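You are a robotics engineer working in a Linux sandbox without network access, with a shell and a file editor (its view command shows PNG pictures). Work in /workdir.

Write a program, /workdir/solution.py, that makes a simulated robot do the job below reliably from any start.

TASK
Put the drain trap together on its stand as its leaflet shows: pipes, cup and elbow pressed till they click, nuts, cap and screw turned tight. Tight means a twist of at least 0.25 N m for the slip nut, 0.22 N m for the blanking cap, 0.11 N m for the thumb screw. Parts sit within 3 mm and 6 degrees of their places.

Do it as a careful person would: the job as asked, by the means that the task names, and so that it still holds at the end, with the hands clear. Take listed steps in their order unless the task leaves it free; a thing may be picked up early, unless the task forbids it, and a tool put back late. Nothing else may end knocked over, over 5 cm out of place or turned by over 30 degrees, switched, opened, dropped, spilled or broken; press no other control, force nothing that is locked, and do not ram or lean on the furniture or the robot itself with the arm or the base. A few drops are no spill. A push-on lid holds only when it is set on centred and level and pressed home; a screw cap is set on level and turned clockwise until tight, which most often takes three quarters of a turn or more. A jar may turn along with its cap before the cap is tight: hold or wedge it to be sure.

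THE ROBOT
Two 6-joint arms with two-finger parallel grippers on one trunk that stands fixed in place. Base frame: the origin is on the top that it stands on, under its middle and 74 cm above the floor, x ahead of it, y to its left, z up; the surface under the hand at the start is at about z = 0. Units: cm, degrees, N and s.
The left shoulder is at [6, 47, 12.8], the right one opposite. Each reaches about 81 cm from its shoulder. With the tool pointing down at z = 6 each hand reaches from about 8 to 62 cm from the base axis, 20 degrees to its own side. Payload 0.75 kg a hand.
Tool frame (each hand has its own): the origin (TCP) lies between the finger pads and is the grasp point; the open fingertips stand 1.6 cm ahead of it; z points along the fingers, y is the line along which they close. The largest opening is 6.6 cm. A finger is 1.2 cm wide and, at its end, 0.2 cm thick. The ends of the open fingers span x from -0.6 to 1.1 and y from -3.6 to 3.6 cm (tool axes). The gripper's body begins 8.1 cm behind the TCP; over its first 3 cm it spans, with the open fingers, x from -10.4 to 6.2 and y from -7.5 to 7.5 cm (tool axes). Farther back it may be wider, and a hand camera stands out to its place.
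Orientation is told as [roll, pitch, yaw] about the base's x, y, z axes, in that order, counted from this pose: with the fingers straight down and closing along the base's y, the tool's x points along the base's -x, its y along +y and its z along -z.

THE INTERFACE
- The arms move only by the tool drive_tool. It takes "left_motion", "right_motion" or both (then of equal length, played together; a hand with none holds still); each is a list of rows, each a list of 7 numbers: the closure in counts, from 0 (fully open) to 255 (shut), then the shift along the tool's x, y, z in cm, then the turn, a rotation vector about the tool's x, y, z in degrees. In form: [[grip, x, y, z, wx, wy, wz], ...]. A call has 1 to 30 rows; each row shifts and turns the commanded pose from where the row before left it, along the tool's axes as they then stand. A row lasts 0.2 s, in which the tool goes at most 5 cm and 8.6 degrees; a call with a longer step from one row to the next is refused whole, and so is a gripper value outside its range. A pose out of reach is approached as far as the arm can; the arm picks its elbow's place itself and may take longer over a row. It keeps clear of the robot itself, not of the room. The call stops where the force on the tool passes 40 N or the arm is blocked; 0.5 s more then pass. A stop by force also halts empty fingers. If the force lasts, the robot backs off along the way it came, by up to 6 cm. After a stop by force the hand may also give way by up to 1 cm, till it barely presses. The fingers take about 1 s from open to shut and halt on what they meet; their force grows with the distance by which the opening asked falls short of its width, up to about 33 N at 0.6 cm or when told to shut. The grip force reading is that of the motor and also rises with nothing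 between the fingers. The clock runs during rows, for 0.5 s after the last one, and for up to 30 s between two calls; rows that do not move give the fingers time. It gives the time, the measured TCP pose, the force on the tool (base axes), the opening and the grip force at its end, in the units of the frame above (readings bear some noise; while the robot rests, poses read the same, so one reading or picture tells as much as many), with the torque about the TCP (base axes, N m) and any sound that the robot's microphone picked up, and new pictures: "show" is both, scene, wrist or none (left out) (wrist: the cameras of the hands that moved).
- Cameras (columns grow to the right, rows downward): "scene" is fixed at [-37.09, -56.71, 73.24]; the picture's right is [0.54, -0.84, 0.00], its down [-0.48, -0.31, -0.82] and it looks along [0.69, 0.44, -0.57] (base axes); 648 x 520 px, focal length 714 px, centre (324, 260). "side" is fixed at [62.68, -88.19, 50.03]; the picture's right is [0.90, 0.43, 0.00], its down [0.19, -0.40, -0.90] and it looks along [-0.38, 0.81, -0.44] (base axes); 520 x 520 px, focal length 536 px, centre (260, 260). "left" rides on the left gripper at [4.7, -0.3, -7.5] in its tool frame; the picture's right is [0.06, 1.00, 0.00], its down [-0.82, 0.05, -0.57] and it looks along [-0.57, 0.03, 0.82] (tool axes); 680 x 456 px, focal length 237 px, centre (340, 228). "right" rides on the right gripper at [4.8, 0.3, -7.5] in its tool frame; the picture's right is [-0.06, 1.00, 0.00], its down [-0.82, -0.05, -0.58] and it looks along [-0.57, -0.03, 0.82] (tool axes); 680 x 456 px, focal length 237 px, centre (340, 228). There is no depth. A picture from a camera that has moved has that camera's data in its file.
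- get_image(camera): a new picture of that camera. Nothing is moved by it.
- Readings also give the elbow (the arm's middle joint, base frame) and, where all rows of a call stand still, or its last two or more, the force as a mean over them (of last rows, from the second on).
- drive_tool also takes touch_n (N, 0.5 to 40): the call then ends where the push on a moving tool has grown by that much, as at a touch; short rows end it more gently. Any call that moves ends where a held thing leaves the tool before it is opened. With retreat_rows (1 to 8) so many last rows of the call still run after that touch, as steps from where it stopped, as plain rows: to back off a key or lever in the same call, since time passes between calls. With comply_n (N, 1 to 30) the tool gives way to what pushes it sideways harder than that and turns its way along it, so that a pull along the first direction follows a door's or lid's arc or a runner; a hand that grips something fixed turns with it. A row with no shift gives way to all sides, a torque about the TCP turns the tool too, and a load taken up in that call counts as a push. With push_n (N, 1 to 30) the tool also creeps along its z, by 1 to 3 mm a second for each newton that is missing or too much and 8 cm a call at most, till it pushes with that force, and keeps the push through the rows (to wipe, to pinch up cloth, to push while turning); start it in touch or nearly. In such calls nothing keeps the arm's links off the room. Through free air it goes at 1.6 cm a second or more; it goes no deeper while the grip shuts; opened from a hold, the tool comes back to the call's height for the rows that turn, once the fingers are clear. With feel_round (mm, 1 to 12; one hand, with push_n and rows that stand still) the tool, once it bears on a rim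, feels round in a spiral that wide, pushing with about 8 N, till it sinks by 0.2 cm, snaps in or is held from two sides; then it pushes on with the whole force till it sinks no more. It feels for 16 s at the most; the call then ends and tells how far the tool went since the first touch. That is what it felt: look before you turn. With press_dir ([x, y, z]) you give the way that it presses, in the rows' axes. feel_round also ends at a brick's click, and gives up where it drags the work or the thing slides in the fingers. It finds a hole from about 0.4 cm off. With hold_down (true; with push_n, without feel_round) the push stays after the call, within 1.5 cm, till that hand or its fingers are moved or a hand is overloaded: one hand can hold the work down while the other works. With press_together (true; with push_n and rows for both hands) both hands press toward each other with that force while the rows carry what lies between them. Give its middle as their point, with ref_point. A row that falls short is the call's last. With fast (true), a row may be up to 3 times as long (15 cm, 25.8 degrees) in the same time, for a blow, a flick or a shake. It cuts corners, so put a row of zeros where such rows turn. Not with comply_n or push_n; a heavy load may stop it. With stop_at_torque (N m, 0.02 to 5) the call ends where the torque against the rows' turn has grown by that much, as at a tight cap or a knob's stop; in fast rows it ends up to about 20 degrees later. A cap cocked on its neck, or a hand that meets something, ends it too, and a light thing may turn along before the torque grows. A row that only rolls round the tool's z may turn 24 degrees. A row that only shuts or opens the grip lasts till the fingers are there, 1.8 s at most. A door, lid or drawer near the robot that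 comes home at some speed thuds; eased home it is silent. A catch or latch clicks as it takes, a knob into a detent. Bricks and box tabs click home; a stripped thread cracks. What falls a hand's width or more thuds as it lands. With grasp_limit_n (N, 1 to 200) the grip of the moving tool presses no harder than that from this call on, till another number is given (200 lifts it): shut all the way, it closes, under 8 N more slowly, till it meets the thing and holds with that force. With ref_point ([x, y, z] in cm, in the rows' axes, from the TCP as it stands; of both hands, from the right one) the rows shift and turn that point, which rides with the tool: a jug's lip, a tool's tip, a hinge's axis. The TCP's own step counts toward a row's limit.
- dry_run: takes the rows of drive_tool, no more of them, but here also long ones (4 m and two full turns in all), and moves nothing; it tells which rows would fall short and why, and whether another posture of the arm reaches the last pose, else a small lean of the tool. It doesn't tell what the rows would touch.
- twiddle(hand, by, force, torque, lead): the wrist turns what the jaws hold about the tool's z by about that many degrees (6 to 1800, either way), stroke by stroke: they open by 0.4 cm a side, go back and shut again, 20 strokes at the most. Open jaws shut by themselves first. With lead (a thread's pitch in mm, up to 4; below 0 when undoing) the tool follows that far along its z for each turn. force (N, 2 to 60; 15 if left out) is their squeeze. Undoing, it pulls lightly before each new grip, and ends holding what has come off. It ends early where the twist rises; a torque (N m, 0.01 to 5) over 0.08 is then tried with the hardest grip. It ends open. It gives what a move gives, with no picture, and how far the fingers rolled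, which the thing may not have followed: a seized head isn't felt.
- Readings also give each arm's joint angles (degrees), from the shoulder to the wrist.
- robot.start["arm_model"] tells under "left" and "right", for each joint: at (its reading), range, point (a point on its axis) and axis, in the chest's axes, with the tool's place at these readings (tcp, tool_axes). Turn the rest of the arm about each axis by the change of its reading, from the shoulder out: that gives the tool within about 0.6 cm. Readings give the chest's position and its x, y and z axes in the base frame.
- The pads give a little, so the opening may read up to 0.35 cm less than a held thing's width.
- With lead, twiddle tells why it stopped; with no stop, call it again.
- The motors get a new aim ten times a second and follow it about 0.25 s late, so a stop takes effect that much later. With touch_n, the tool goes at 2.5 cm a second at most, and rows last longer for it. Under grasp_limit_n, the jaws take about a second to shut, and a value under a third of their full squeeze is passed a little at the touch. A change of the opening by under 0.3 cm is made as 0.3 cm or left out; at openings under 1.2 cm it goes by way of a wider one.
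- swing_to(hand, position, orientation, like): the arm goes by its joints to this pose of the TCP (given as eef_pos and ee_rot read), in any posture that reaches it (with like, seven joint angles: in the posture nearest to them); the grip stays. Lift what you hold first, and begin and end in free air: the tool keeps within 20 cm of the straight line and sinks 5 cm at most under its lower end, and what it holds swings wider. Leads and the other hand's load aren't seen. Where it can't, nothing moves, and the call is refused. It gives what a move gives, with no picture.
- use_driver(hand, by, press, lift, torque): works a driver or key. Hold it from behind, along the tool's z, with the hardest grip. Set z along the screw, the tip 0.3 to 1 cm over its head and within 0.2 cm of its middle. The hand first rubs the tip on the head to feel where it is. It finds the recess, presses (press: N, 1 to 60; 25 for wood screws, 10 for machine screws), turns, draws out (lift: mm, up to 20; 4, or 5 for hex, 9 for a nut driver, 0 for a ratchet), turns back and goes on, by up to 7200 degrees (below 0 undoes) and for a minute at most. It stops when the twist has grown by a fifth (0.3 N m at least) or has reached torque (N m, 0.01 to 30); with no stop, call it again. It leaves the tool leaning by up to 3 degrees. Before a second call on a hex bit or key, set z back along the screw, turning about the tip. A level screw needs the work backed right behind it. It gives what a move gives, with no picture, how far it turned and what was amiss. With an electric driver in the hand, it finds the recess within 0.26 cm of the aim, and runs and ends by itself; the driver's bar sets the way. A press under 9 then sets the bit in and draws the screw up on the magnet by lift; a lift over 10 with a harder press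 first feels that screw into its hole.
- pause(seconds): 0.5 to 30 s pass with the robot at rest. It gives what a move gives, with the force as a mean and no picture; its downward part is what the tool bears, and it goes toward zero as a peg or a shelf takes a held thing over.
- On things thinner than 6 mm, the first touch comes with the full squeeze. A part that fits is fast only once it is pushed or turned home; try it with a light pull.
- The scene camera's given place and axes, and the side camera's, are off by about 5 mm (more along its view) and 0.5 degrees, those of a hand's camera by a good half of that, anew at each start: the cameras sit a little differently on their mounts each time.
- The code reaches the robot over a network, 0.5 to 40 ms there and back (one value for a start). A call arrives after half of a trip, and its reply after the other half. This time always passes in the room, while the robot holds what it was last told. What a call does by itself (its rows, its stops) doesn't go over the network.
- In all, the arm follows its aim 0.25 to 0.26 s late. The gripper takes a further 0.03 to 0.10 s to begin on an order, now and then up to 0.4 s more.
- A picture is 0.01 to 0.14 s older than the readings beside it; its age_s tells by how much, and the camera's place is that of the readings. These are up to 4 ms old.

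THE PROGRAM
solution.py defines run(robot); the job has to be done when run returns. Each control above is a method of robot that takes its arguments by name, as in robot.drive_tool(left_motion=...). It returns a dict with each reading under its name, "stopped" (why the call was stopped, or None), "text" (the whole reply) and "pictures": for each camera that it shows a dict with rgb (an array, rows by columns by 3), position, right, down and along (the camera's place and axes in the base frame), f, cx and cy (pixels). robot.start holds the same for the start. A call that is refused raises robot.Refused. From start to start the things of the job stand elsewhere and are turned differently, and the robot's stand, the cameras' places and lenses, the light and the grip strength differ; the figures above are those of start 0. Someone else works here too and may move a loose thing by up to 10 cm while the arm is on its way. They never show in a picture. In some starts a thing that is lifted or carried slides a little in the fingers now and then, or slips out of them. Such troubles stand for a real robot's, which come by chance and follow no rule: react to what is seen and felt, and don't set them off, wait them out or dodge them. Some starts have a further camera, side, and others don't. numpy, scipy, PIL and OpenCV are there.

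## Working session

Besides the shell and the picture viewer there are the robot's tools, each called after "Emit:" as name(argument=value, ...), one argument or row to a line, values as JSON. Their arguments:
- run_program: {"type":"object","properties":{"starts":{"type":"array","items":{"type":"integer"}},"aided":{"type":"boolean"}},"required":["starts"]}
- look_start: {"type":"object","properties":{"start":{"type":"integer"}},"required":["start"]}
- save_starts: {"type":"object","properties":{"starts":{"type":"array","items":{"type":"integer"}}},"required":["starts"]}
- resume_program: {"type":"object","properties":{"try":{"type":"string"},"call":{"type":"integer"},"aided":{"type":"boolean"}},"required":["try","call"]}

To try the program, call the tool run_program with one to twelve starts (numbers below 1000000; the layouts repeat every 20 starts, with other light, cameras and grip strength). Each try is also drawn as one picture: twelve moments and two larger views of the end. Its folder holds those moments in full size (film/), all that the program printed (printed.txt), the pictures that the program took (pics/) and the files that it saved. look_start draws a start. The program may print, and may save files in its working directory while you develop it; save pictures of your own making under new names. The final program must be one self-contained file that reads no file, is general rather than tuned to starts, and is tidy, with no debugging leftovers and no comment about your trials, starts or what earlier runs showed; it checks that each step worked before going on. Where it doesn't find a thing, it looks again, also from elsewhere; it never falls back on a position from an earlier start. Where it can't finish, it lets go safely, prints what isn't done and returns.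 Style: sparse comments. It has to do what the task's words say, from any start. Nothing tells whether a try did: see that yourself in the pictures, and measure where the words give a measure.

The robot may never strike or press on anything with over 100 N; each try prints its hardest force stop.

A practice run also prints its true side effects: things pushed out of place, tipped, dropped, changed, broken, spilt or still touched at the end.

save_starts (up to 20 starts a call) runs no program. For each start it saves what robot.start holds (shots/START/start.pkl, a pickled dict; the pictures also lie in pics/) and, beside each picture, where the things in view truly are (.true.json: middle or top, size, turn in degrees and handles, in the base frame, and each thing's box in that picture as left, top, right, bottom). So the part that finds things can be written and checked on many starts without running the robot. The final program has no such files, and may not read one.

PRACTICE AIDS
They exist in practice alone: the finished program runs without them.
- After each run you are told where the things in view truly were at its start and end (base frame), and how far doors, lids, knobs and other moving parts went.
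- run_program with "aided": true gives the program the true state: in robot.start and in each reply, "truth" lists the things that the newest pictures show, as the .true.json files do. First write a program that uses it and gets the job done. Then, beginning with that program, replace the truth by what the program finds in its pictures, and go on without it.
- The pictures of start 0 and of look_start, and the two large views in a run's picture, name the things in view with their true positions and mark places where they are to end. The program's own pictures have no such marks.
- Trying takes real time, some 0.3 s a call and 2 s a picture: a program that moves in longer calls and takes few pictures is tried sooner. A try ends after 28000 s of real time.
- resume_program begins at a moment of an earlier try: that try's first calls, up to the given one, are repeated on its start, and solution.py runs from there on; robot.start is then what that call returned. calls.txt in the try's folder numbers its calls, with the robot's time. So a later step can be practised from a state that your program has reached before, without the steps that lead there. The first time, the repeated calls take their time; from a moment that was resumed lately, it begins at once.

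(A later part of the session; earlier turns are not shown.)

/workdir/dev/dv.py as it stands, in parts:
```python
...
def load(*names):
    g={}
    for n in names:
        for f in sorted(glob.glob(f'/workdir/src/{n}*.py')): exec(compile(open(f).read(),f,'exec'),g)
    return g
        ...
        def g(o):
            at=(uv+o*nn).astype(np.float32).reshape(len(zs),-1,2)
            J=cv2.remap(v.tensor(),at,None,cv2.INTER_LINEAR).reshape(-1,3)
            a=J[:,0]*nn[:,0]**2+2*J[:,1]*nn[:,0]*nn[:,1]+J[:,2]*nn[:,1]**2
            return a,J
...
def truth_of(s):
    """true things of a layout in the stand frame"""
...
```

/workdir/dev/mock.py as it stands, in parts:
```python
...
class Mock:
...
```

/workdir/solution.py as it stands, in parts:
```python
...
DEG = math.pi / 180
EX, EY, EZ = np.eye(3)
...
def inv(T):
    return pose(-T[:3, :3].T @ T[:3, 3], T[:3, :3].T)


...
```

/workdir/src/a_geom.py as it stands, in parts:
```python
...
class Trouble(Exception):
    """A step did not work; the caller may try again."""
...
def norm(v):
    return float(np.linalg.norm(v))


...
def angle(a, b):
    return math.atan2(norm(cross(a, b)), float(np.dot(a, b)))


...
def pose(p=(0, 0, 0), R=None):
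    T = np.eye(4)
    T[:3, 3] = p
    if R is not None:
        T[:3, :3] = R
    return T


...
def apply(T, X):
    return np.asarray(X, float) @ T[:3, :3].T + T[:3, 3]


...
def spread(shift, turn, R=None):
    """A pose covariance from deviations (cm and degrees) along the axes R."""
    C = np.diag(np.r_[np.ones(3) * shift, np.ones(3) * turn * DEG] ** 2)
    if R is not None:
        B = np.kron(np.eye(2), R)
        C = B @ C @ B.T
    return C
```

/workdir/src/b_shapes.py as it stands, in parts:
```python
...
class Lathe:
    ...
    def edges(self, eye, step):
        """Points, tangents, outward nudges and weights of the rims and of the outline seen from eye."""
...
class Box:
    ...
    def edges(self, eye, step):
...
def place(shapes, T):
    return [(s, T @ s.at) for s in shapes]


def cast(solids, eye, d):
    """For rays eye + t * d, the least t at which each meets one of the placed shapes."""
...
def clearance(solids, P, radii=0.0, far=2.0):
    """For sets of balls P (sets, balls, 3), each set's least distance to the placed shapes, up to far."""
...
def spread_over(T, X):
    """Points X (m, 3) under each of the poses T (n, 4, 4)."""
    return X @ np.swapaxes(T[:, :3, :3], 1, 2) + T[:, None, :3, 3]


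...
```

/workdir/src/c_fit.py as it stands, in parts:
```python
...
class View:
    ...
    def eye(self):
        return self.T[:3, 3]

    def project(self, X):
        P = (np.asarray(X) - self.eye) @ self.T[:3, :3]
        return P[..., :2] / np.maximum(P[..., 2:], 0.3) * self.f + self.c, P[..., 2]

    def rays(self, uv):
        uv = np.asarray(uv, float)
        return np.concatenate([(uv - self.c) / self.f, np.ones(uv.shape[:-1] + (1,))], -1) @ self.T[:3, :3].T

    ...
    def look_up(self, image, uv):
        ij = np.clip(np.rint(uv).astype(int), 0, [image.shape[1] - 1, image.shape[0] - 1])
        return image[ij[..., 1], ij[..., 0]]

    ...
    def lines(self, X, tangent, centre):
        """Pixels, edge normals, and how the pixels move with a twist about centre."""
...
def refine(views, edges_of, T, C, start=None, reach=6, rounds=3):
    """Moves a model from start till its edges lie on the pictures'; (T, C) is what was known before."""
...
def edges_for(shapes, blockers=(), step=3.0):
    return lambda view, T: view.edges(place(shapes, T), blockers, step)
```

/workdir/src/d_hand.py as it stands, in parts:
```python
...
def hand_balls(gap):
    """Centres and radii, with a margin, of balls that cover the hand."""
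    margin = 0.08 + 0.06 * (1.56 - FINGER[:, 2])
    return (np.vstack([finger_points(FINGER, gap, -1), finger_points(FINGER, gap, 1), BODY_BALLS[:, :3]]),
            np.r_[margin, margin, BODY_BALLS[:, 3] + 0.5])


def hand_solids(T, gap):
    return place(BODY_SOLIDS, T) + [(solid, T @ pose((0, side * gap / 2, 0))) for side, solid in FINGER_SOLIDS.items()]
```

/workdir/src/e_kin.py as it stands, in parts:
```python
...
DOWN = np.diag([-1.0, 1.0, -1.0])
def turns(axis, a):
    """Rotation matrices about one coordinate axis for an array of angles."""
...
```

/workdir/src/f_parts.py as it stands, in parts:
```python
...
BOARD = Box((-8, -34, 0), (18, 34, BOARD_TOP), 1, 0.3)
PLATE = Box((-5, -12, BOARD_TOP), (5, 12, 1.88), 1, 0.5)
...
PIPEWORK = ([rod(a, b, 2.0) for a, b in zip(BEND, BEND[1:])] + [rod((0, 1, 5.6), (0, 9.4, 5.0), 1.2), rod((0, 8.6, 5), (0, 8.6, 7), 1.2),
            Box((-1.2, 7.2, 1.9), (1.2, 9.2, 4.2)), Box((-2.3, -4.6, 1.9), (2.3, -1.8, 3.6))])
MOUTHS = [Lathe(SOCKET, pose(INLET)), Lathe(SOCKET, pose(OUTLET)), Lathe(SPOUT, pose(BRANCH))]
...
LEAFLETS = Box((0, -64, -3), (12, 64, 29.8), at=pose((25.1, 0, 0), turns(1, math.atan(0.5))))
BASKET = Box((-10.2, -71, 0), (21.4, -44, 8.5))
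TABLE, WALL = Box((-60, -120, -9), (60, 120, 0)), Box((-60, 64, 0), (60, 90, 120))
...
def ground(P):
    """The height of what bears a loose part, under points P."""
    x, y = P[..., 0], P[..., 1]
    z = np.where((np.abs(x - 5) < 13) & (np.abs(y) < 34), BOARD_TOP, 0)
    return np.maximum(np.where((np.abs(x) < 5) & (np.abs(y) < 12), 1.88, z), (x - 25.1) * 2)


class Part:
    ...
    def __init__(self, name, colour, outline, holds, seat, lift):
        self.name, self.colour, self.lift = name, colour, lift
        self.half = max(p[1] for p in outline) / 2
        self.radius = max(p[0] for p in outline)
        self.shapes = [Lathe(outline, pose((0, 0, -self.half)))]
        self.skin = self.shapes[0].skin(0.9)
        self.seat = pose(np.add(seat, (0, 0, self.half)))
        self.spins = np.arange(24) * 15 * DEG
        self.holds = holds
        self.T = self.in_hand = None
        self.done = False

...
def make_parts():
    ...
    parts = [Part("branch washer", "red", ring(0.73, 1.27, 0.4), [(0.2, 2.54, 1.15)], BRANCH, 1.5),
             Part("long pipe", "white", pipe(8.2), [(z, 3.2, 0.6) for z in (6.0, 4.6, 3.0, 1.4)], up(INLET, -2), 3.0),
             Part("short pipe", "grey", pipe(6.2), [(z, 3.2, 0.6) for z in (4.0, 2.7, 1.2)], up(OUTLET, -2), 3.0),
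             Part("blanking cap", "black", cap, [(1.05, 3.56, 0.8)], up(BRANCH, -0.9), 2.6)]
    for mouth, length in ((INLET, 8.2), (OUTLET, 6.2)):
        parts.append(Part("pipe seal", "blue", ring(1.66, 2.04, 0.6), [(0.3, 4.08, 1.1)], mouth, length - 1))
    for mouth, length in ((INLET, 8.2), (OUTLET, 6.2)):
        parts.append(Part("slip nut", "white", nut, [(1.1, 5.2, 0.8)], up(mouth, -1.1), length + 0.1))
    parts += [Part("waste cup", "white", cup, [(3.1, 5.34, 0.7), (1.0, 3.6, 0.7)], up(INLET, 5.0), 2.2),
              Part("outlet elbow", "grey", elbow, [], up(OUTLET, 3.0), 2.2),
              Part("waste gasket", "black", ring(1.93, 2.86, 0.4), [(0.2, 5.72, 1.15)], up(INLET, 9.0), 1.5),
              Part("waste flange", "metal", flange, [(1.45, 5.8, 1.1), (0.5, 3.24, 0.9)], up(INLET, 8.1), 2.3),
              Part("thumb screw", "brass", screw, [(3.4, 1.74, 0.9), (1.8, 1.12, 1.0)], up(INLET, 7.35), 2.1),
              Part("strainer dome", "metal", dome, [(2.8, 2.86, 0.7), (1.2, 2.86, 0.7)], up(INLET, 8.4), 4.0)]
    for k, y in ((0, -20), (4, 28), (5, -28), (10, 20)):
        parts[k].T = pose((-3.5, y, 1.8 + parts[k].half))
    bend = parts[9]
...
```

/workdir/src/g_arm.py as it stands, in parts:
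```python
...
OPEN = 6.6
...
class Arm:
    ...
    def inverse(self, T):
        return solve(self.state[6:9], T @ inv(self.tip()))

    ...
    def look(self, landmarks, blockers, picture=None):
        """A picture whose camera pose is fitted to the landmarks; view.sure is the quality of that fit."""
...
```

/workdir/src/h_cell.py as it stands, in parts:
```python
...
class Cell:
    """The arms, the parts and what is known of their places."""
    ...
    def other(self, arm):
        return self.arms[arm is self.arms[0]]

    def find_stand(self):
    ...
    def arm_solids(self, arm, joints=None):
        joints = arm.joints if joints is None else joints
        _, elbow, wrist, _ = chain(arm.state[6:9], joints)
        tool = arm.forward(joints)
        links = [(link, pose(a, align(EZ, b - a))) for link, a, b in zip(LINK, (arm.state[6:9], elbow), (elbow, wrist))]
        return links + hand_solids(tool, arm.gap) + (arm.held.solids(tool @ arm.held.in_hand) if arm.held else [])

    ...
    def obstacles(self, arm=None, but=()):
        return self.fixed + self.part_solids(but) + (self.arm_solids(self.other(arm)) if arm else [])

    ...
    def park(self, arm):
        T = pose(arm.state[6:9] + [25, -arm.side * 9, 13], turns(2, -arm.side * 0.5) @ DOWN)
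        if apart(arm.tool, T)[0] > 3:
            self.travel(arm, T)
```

View /workdir/v/a.png

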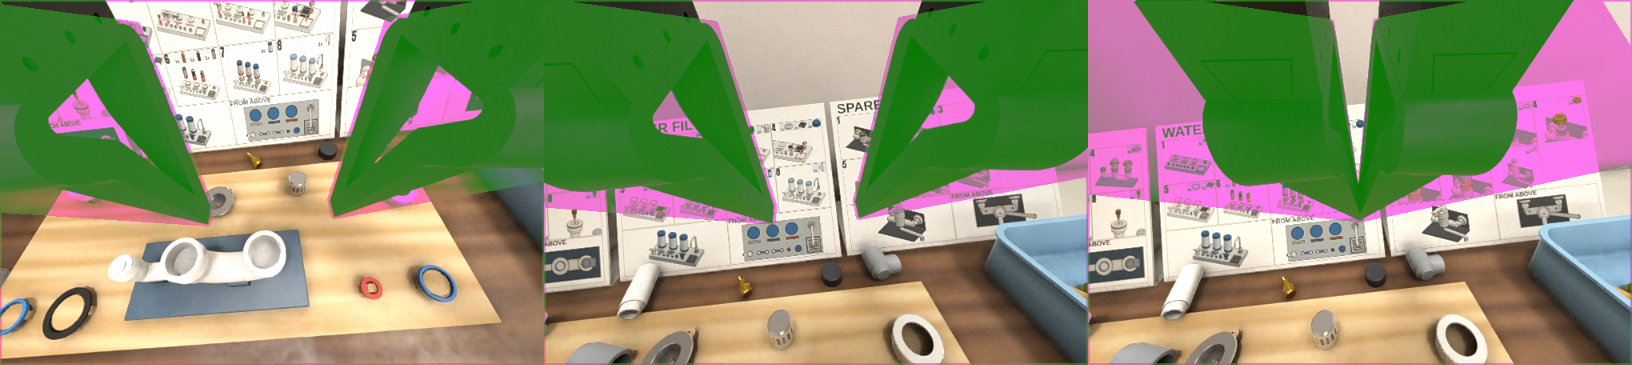

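```bash
cd /workdir; cat > dev/c1.py <<'E'
from dv import *
G=load('a','b','c','d','e','f','g','h');globals().update(G)
from mock import Mock
def lc(c):
    c=np.log(c.reshape(-1,3)+4.);return np.c_[c[:,0]-c[:,2],c[:,1]-(c[:,0]+c[:,2])/2,c.mean(1)]
for s in range(0,20,3):
    m=Mock(s);c=Cell(m);c.find_stand();tr=truth_of(s)[0]
    for a in c.arms:
        v=c.look(a,m.start['pictures'][a.name])
        if v.sure<.4: continue
        uv=np.stack(np.meshgrid(np.arange(680),np.arange(456)),-1)[::2,::2].reshape(-1,2);uv=uv[v.look_up(v.free,uv)>0];d=v.rays(uv)
        tt=cast(place([TABLE],np.eye(4)),v.eye,d);tb=cast(place([BOARD],np.eye(4)),v.eye,d);tm=cast(place(MOUTHS,np.eye(4)),v.eye,d);to=cast(place([PLATE,LEAFLETS,BASKET]+PIPEWORK,np.eye(4))+c.arm_solids(c.other(a)),v.eye,d)
        L=lc(v.look_up(v.rgb,uv));f=lambda k:np.percentile(L[k],[15,50,85],axis=0)[[0,1,2,1,1],[0,0,0,1,2]].round(2) if k.sum()>20 else None
        print(s,a.name[0],'board',f((tb<to)&(tb<tm)),'table',f((tt<tb)&(tt<to)&(tt<60)),'white',f(tm<to))
        o=[]
        for t in tr:
            p=t['centre'].copy()
            if t['name'] in('long pipe','short pipe','outlet elbow','blanking cap','thumb screw','strainer dome'):
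                p[2]=t['foot_top_z'][1]-.5;u=v.project(p)[0]
                if v.look_up(v.free,u): o.append((t['name'][:5],np.median(lc(v.look_up(v.rgb,u+np.array([(i,j) for i in(-1,0,1) for j in(-1,0,1)]))),0).round(2).tolist()))
        print('     ',*o)
E
python3 dev/c1.py
```

```text
0 l board [0.34 0.47 0.56 0.05 5.04] table [ 0.51  0.61  0.66 -0.01  4.26] white [0.02 0.1  0.17 0.   5.11]
      ('long ', [0.01, 0.01, 5.49]) ('short', [0.01, -0.0, 4.87]) ('blank', [0.01, -0.01, 4.27]) ('thumb', [0.44, 0.08, 5.03])
0 r board [0.37 0.51 0.59 0.05 5.13] table [ 0.33  0.51  0.64 -0.03  4.62] white [ 0.    0.08  0.11 -0.    5.46]
      ('strai', [0.06, -0.01, 5.22]) ('long ', [0.0, 0.0, 5.56]) ('short', [0.02, -0.01, 4.96]) ('outle', [0.02, -0.02, 5.3]) ('thumb', [1.45, 0.39, 4.27])
3 l board [0.29 0.43 0.52 0.07 5.25] table [ 0.12  0.53  0.62 -0.01  4.58] white [0.   0.09 0.18 0.01 5.13]
      ('long ', [0.0, 0.0, 5.54])
3 r board [0.39 0.48 0.57 0.06 5.1 ] table [ 0.38  0.56  0.66 -0.02  4.51] white [0.02 0.07 0.09 0.   5.32]
      ('strai', [0.11, -0.02, 4.72]) ('short', [0.01, -0.01, 4.79]) ('blank', [0.01, -0.02, 4.43]) ('thumb', [0.9, 0.28, 4.91])
6 l board [0.37 0.53 0.66 0.09 5.29] table [0.38 0.73 0.8  0.   4.5 ] white [0.03 0.26 0.36 0.02 5.11]
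     
9 l board [0.38 0.47 0.55 0.08 5.17] table [0.13 0.55 0.64 0.   4.59] white [0.03 0.11 0.19 0.02 5.1 ]
      ('thumb', [1.49, 0.43, 4.29])
9 r board [0.42 0.49 0.57 0.08 5.15] table [ 0.36  0.48  0.6  -0.    4.65] white [0.01 0.07 0.1  0.01 5.31]
      ('strai', [0.08, 0.0, 4.97]) ('long ', [0.02, 0.01, 5.55])
12 l board [0.35 0.48 0.57 0.08 5.08] table [0.34 0.63 0.68 0.01 4.39] white [0.03 0.13 0.22 0.02 5.01]
      ('long ', [0.05, 0.02, 5.46]) ('thumb', [1.29, 0.37, 4.53])
12 r board [0.44 0.54 0.64 0.08 4.98] table [0.24 0.62 0.73 0.01 4.4 ] white [0.07 0.11 0.16 0.02 5.21]
      ('strai', [0.17, 0.02, 4.99]) ('short', [0.08, 0.02, 4.8]) ('outle', [0.06, 0.01, 5.12]) ('blank', [0.08, 0.0, 3.88])
15 l board [0.41 0.49 0.57 0.07 5.03] table [ 0.16  0.58  0.66 -0.    4.33] white [0.04 0.11 0.2  0.01 5.  ]
      ('strai', [0.04, 0.0, 5.04])
15 r board [0.51 0.59 0.67 0.07 4.98] table [ 0.42  0.52  0.72 -0.02  4.55] white [0.12 0.15 0.19 0.01 5.14]
      ('long ', [0.1, 0.02, 5.51]) ('short', [0.07, 0.01, 4.89]) ('blank', [0.09, 0.01, 4.19]) ('thumb', [1.49, 0.38, 4.37])
18 l board [0.41 0.48 0.56 0.08 4.92] table [0.38 0.61 0.66 0.01 4.09] white [0.02 0.09 0.17 0.02 4.83]
      ('strai', [0.03, 0.01, 5.19]) ('blank', [-0.01, 0.0, 4.26])
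```

```bash
cd /workdir; cat > src/i_find.py <<'E'


# ---------------------------------------------------------------- finding loose parts

def postures(part):
    """The ways in which a part may be turned where it lies."""
    tilts = {"long pipe": (0, 78, 90, 102, 180), "short pipe": (0, 75, 90, 105, 180), "thumb screw": (72, 90, 108, 180),
             "waste cup": (0, 16, 32, 52, 70, 88, 106, 124, 164, 180), "outlet elbow": (74, 90, 106),
             "strainer dome": (0, 16, 74, 90, 106, 180)}.get(part.name, (0, 15, 30) if part.half < 0.4 else (0, 16, 32, 48, 90, 164, 180))
    rolls = [(tilt, roll) for tilt in tilts for roll in ((-90, 90) if len(part.spins) == 1 else (0,))]
    if len(part.spins) == 1:
        rolls += [(90, roll) for roll in (-110, -70, 70, 110, 180)] + [(0.1, 0), (50, 0)]
    found = []
    for tilt, roll in rolls:
        count = 24 if len(part.spins) == 1 else max(1, round(24 * math.sin(tilt * DEG)))
        found += list(turns(2, np.arange(count) * 2 * math.pi / count) @ turns(1, tilt * DEG) @ turns(2, roll * DEG))
    return found


def resting(part, R, xy):
    """The height of a part's middle when it rests, turned by R, at each place xy."""
    skin = part.skin @ R.T
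    skin = skin[skin[:, 2] < skin[:, 2].min() + 2.2]
    return (ground(np.asarray(xy)[..., None, :] + skin[:, :2]) - skin[:, 2]).max(-1)


def dropped(part, T):
    return pose((T[0, 3], T[1, 3], resting(part, T[:3, :3], T[:2, 3])), T[:3, :3])


def upright_spin(part, T):
    """The same pose, spun about the part's axis so that its y is level."""
    if len(part.spins) == 1 or abs(T[2, 2]) > 0.9995:
        return T
    return T @ pose(R=turns(2, math.atan2(T[2, 1], T[2, 0])))


def locate(part, views, xy, blockers):
    """The best pose of a part that lies near xy."""
    grid = np.stack(np.meshgrid(*[np.arange(-4, 5) * 0.3] * 2), -1).reshape(-1, 2) + xy
    ranked = []
    for R in postures(part):
        places = np.c_[grid, resting(part, R, grid)]
        T, value, total = pose(places[len(places) // 2], R), 0, 1e-6
        for view in views[:2]:
            X, tangent, w = view.edges(part.solids(T), (), 5.0)
            if len(X):
                uv, n, G = view.lines(X, tangent, T[:3, 3])
                way = np.rint(np.arctan2(n[:, 1], n[:, 0]) * 8 / math.pi).astype(int) % 8
                ij = ((uv[:, :, None] + G[:, :, :3] @ (places - T[:3, 3]).T) / 2 + 0.5).astype(int)
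                maps = view.maps()
                value = value + w @ maps[way[:, None], np.clip(ij[:, 1], 0, maps.shape[1] - 1), np.clip(ij[:, 0], 0, maps.shape[2] - 1)]
                total += w.sum()
        ranked.append((np.max(value) / total, pose(places[np.argmax(value)], R)))
    ranked.sort(key=lambda entry: -entry[0])
    fits = [refine(views, edges_for(part.shapes, blockers), T, spread((0.3, 0.3, 0.15), 7), reach=4) for _, T in ranked[:8]]
    return max(fits, key=lambda fit: fit.score)
E
cat > src/j_plan.py <<'E'


# ---------------------------------------------------------------- choosing grips

HAND_OVER = 2.0
SPREAD_OPEN = 1.5


class Grips:
    """The ways to hold one part: tool poses in its frame, and what each costs from there to its seat."""

    def __init__(self, cell, part):
        self.cell, self.part = cell, part
        frames = [(pose((0, 0, height - part.half)), width, depth) for height, width, depth in part.holds]
        if len(part.spins) == 1:
            frames = [(pose((0, 0, z - part.half), turns(2, a * DEG)), 3.56, 0.6) for z, n in ((3.0, 2), (0.8, 8)) for a in np.arange(n) * 360 / n]
            frames += [(part.shapes[1].at @ pose((0, 0, 2.6), turns(2, a * DEG)), 2.5, 0.7) for a in range(0, 360, 45)]
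        tilts = np.arange(-165, 181, 15) * DEG
        G = np.array([F @ pose(R=DOWN @ turns(1, tilt)) @ pose((-part.offset, 0, -depth)) for F, _, depth in frames for tilt in tilts])
        width = np.repeat([w for _, w, _ in frames], len(tilts))
        balls = np.array([apply(T, hand_balls(w + 0.5)[0]) for T, w in zip(G, width)])
        fits = clearance(part.solids(np.eye(4)), balls, hand_balls(0)[1]) > -0.02
        self.G, self.width = G[fits], width[fits]
        self.spun = np.array([pose(R=turns(2, a)) for a in part.spins])
        self.meetings = {}
        self.outlook = self.seating = {arm: self.seat_costs(arm, self.G, self.width).min(1) for arm in cell.arms}
        for _ in range(2):
            self.outlook = {arm: np.minimum(self.outlook[arm], self.via(self.outlook[cell.other(arm)])) for arm in cell.arms}

    def rate(self, arm, tools, width, solids, worth=None):
        """What tool poses cost for nearness to the joints' limits and to obstacles."""
        joints = arm.inverse(tools)
        room = np.minimum(arm.room(joints), joints[:, 4] - 0.25)
        cost = np.full(len(tools), np.inf)
        use = (room > 0) & (True if worth is None else worth)
        for w in np.unique(width[use]):
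            k = np.flatnonzero(use & (width == w))
            free = self.cell.free(arm, joints[k], solids, min(w, OPEN), False)
            cost[k] = np.where(free > 0, 0.6 * np.exp(-free / 0.25) + 0.8 * np.exp(-room[k] / (8 * DEG)), np.inf)
        return cost

    def seat_costs(self, arm, G, width):
        """For each grip and spin, the cost of taking the part down onto its seat."""
        tools = (self.part.seat @ self.spun @ G[:, None]).reshape(-1, 4, 4)
        width, tilt = np.repeat(width, len(self.spun)), np.arccos(np.clip(-tools[:, 2, 2], -1, 1))
        solids = self.cell.obstacles(but=[self.part])
        cost = self.rate(arm, tools, width + 0.8, solids, tilt < self.part.lean)
        tools[:, 2, 3] += self.part.lift + 1
        cost += 0.5 * self.rate(arm, tools, width + 0.8, solids, np.isfinite(cost))
        return (cost + self.part.fussy * tilt / self.part.lean).reshape(len(G), -1)

    def meeting(self, G, width):
        """For a hand that holds the part by G, the cost of the other hand's coming to each grip and spin."""
        solids = hand_solids(G, width) + hand_solids(G, min(width + 1, OPEN))[-2:]
        cost = np.empty((len(self.G), len(self.spun)))
        for w in np.unique(self.width):
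            centres, radii = hand_balls(min(w + SPREAD_OPEN, OPEN))
            tools = (self.spun @ self.G[self.width == w][:, None]).reshape(-1, 4, 4)
            free = clearance(solids, spread_over(tools, centres), radii, 1.5).reshape(-1, len(self.spun))
            cost[self.width == w] = np.where(free > 0.25, HAND_OVER + 1.5 * np.exp(-free / 0.5), np.inf)
        return cost

    def via(self, onward):
        cost = np.full(len(self.G), np.inf)
        for k in np.argsort(onward)[:5]:
            if k not in self.meetings:
                self.meetings[k] = self.meeting(self.G[k], self.width[k]).min(1)
            cost = np.minimum(cost, onward[k] + self.meetings[k])
        return cost

    def pick(self, arms, shun=()):
        """The best arm, grip and opening for taking the part from where it lies."""
        part, best = self.part, (np.inf,)
        grips = (self.spun @ self.G[:, None]).reshape(-1, 4, 4)
        tools, width = part.T @ grips, np.repeat(self.width, len(self.spun))
        lean, slant = np.arccos(np.clip(-tools[:, 2, 2], -1, 1)), np.abs(tools[:, 2, 1])
        solids = self.cell.obstacles(but=[part])
        for arm in arms:
            onward = np.minimum(np.repeat(self.outlook[arm], len(self.spun)), 20)
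            for spare, penalty in ((SPREAD_OPEN, 0), (0.8, 0.8)):
                cost = self.rate(arm, tools, width + spare, solids, (lean < 62 * DEG) & (slant < 0.62))
                cost += 0.5 * self.rate(arm, tools @ pose((0, 0, -5)), width + spare, solids, np.isfinite(cost))
                cost += onward + penalty + 0.7 * lean ** 2 + 1.5 * slant
                for hand, T in shun:
                    cost += 2.0 * (hand is arm) * np.exp(-np.linalg.norm(tools[:, :3, :3] - T[:3, :3], axis=(1, 2)) ** 2 / 0.3)
                k = int(np.argmin(cost))
                if cost[k] < best[0]:
                    best = cost[k], arm, grips[k], width[k], min(width[k] + spare, OPEN)
        if not np.isfinite(best[0]):
            raise Trouble("no grip reaches the " + part.name)
        return best[1:]

    def exchange(self, giver):
        """Where the giver is to hold the part, and the grip by which the other hand takes it."""
        cell, taker, held = self.cell, self.cell.other(giver), inv(self.part.in_hand)
        cost = self.meeting(held, giver.gap + 0.15) + np.minimum(self.outlook[taker], 20)[:, None]
        count = 1500
        places = np.tile(np.eye(4), (count, 1, 1))
        places[:, :3, :3] = turns(2, cell.rng.uniform(-4, 4, count)) @ turns(1, np.arccos(cell.rng.uniform(0, 1, count))) @ turns(2, cell.rng.uniform(-4, 4, count)) @ DOWN
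        middle = (giver.state[7] + taker.state[7]) / 2
        places[:, :3, 3] = cell.rng.uniform((-15, middle - 12, 7), (12, middle + 12, 18), (count, 3))
        solids, best = cell.obstacles(but=[self.part]), (np.inf,)
        giving = self.rate(giver, places, np.full(count, giver.gap), solids) + 0.12 * places[:, 2, 3]
        giving += 0.5 * self.rate(giver, places @ pose((0, 0, -6)), np.full(count, giver.gap + 1), solids, np.isfinite(giving))
        giving[clearance(solids, spread_over(places @ self.part.in_hand, self.part.skin[::3]), far=3) < 2.5] = np.inf
        for k in np.argsort(cost, axis=None)[:16]:
            i, j = np.unravel_index(k, cost.shape)
            if cost[i, j] + giving.min() >= best[0]:
                break
            G, width = self.spun[j] @ self.G[i], np.full(count, self.width[i] + SPREAD_OPEN)
            tools = places @ self.part.in_hand @ G
            total = cost[i, j] + giving + self.rate(taker, tools, width, solids, np.isfinite(giving))
            total += 0.5 * self.rate(taker, tools @ pose((0, 0, -6)), width, solids, np.isfinite(total))
            for n in np.argsort(total)[:4]:
                if total[n] < best[0] and cell.free(taker, taker.inverse(tools[n][None] @ pose((0, 0, -6))), cell.arm_solids(giver, giver.inverse(places[n])))[0] > 1:
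                    best = total[n], places[n], G, self.width[i]
        if not np.isfinite(best[0]):
            raise Trouble("the %s cannot be passed to the other hand" % self.part.name)
        return best[1:]
E
python3 - <<'E'
s=open('/workdir/src/f_parts.py').read()
s=s.replace("        self.holds = holds\n","        self.holds, self.offset, self.lean, self.fussy = holds, 0.15, 50 * DEG, 3.0\n")
open('/workdir/src/f_parts.py','w').write(s)
E
cat >> dev/dv.py <<'E'
def true_pose(G,part,t,az=None):
    """a rough pose from a truth entry; the azimuth of a tilt is unknown"""
    import math
    return G['pose'](t['centre'],G['turns'](2,math.radians(t['yaw'] if az is None else az))@G['turns'](1,math.radians(t['tilt']))@G['turns'](2,math.pi/2*(len(part.spins)==1)))
E
cat > dev/g1.py <<'E'
from dv import *
G=load('a','b','c','d','e','f','g','h','i','j');globals().update(G)
from mock import Mock
for s in map(int,sys.argv[1:]):
    m=Mock(s);c=Cell(m);c.find_stand();tr=truth_of(s)[0]
    for a in c.arms: c.park(a)
    for p in c.parts:
        if p.T is None:
            t=[t for t in tr if t['name']==p.name][0];tr=[x for x in tr if x is not t];p.T=upright_spin(p,dropped(p,true_pose(G,p,t)))
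    for p in c.parts:
        t0=time.time();g=Grips(c,p);t1=time.time()
        o='%-14s n%3d seat %s'%(p.name,len(g.G),[round(float(g.seating[a].min()),1) for a in c.arms])
        try:
            arm,Gp,w,op=g.pick(c.arms);T=p.T@Gp;arm.held=p;p.in_hand=inv(Gp);arm.gap=w
            for k in range(3):
                sc=g.seat_costs(arm,inv(p.in_hand)[None],np.array([w])).min()
                o+=' | %s lean %.0f tilt %.0f z %.1f seat %.1f'%(arm.name,angle(T[:3,2],-EZ)/DEG,angle(Gp[:3,2],-EZ)/DEG,Gp[2,3]+p.half,sc)
                if sc<(g.meeting(Gp,w).min(1)+g.outlook[c.other(arm)]).min(): break
                X,Gp,w=g.exchange(arm);T=X@p.in_hand@Gp;o+=' at %s'%X[:3,3].round(0);arm.held=None;arm=c.other(arm);arm.held=p;p.in_hand=inv(Gp);arm.gap=w
        except Trouble as e: o+=' '+str(e)
        for a in c.arms: a.held=None
        p.T=p.seat;p.done=True
        print(o,'%.1f+%.1fs'%(t1-t0,time.time()-t1))
E
python3 dev/g1.py 7 5
```

```text
branch washer  n 24 seat [0.2, 1.1] | right lean 15 tilt 15 z 1.3 seat 1.1 0.1+0.1s
long pipe      n 96 seat [1.0, 0.0] | left lean 33 tilt 60 z 1.6 seat inf at [-13.  -2.   8.] | right lean 14 tilt 0 z 6.6 seat 0.0 0.7+0.5s
short pipe     n 72 seat [2.5, 0.0] | left lean 0 tilt 90 z 3.9 seat inf at [-4. 17.  9.] | right lean 54 tilt 0 z 4.6 seat 0.0 1.0+0.3s
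blanking cap   n 24 seat [0.1, 1.0] | right lean 15 tilt 15 z 1.8 seat 1.0 0.1+0.0s
pipe seal      n 24 seat [1.3, 0.3] | left lean 15 tilt 15 z 1.4 seat 1.3 0.1+0.1s
pipe seal      n 24 seat [2.8, 0.3] | right lean 0 tilt 0 z 1.4 seat 0.3 0.2+0.0s
slip nut       n 24 seat [1.1, 0.1] | left lean 15 tilt 15 z 1.9 seat 1.1 0.1+0.0s
slip nut       n 24 seat [inf, 0.0] | right lean 0 tilt 0 z 1.9 seat 0.0 0.1+0.0s
waste cup      n 31 seat [1.8, 0.1] | left lean 30 tilt 30 z 3.8 seat 1.8 0.2+0.0s
outlet elbow   n219 seat [3.3, 0.0] no grip reaches the outlet elbow 0.1+0.0s
waste gasket   n 24 seat [1.9, 0.2] | left lean 30 tilt 30 z 1.1 seat 1.9 0.1+0.1s
waste flange   n 28 seat [1.9, 0.4] | right lean 0 tilt 0 z 2.5 seat 0.4 0.2+0.0s
thumb screw    n 36 seat [2.1, 0.5] | right lean 15 tilt 105 z 1.7 seat inf at [-11.   4.   8.] | left lean 73 tilt 30 z 4.1 seat 2.1 0.3+0.2s
strainer dome  n 48 seat [2.0, 1.0] | right lean 15 tilt 15 z 3.4 seat 1.0 0.4+0.1s
branch washer  n 24 seat [0.2, 1.2] | right lean 15 tilt 15 z 1.3 seat 1.2 0.2+0.1s
long pipe      n 96 seat [0.1, 0.1] | left lean 0 tilt 90 z 1.2 seat inf at [-13.   3.   8.] | right lean 31 tilt 0 z 5.2 seat 0.1 0.5+0.5s
short pipe     n 72 seat [1.9, 0.0] | right lean 45 tilt 45 z 4.3 seat 2.7 0.8+0.1s
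blanking cap   n 24 seat [0.0, 1.2] | right lean 15 tilt 15 z 1.8 seat 1.2 0.1+0.0s
pipe seal      n 24 seat [1.1, 1.1] | left lean 15 tilt 15 z 1.4 seat 1.1 0.1+0.1s
pipe seal      n 24 seat [2.1, 0.3] | right lean 0 tilt 0 z 1.4 seat 0.3 0.2+0.0s
slip nut       n 24 seat [0.9, 0.9] | left lean 15 tilt 15 z 1.8 seat 0.9 0.1+0.0s
slip nut       n 24 seat [2.0, 0.0] | right lean 0 tilt 0 z 1.9 seat 0.0 0.2+0.0s
waste cup      n 31 seat [0.9, 0.9] | left lean 56 tilt 15 z 3.7 seat 0.9 0.1+0.0s
outlet elbow   n219 seat [1.9, 0.0] | right lean 15 tilt 90 z 2.7 seat inf at [-13.   1.   8.] | left lean 64 tilt 30 z 3.6 seat 1.9 0.1+0.2s
waste gasket   n 24 seat [1.0, 1.0] | left lean 15 tilt 15 z 1.3 seat 1.0 0.1+0.1s
waste flange   n 28 seat [1.1, 1.1] | right lean 11 tilt 15 z 2.5 seat 1.1 0.1+0.0s
thumb screw    n 36 seat [1.2, 1.2] | left lean 15 tilt 75 z 3.8 seat inf at [-12.   5.   8.] | right lean 70 tilt 150 z 1.0 seat inf at [ 9. -5.  9.] | left lean 66 tilt 15 z 4.2 seat 1.2 0.2+0.6s
strainer dome  n 48 seat [1.1, 1.2] | right lean 15 tilt 15 z 3.5 seat 1.2 0.2+0.1s
```

```bash
cd /workdir; ls; ls src dev runs; wc -l src/*.py dev/*.py
```

```text
dev
pics
runs
shots
show_true.py
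solution.py
src
start0
v
dev:
c1.py
cal.pkl
dv.py
e1.py
e2.py
e3.py
e4.py
e5.py
fing.py
fing2.py
g1.py
h1.py
harness.py
kin.py
lib0.py
m1.py
mk.sh
mock.py
mont.py
o1.py
o2.py
o3.py
p1.py
p2.py
standviews.pkl
t1.py
views.pkl
w1.py
w2.py
w3.py
w4.py
w5.py
w6.py
x1.py

runs:
002_start0
003_start3
004_start11
004_start13
004_start3
004_start7
005_start3
005_start7
006_start3
006_start7
007_start3
007_start7
008_start7

src:
a_geom.py
b_shapes.py
c_fit.py
d_hand.py
e_kin.py
f_parts.py
g_arm.py
h_cell.py
i_find.py
j_plan.py
k_handle.py
   104 src/a_geom.py
   176 src/b_shapes.py
   183 src/c_fit.py
    57 src/d_hand.py
    53 src/e_kin.py
    94 src/f_parts.py
   181 src/g_arm.py
   129 src/h_cell.py
    57 src/i_find.py
   119 src/j_plan.py
    98 src/k_handle.py
    21 dev/c1.py
    97 dev/dv.py
    13 dev/e1.py
    29 dev/e2.py
    21 dev/e3.py
    34 dev/e4.py
    39 dev/e5.py
    32 dev/fing.py
    49 dev/fing2.py
    23 dev/g1.py
     9 dev/h1.py
    86 dev/harness.py
    12 dev/kin.py
    32 dev/lib0.py
     4 dev/m1.py
    36 dev/mock.py
    14 dev/mont.py
    13 dev/o1.py
    15 dev/o2.py
     8 dev/o3.py
    21 dev/p1.py
    57 dev/p2.py
    21 dev/t1.py
    21 dev/w1.py
    39 dev/w2.py
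    10 dev/w3.py
    37 dev/w4.py
    23 dev/w5.py
     7 dev/w6.py
    19 dev/x1.py
  2093 total
```

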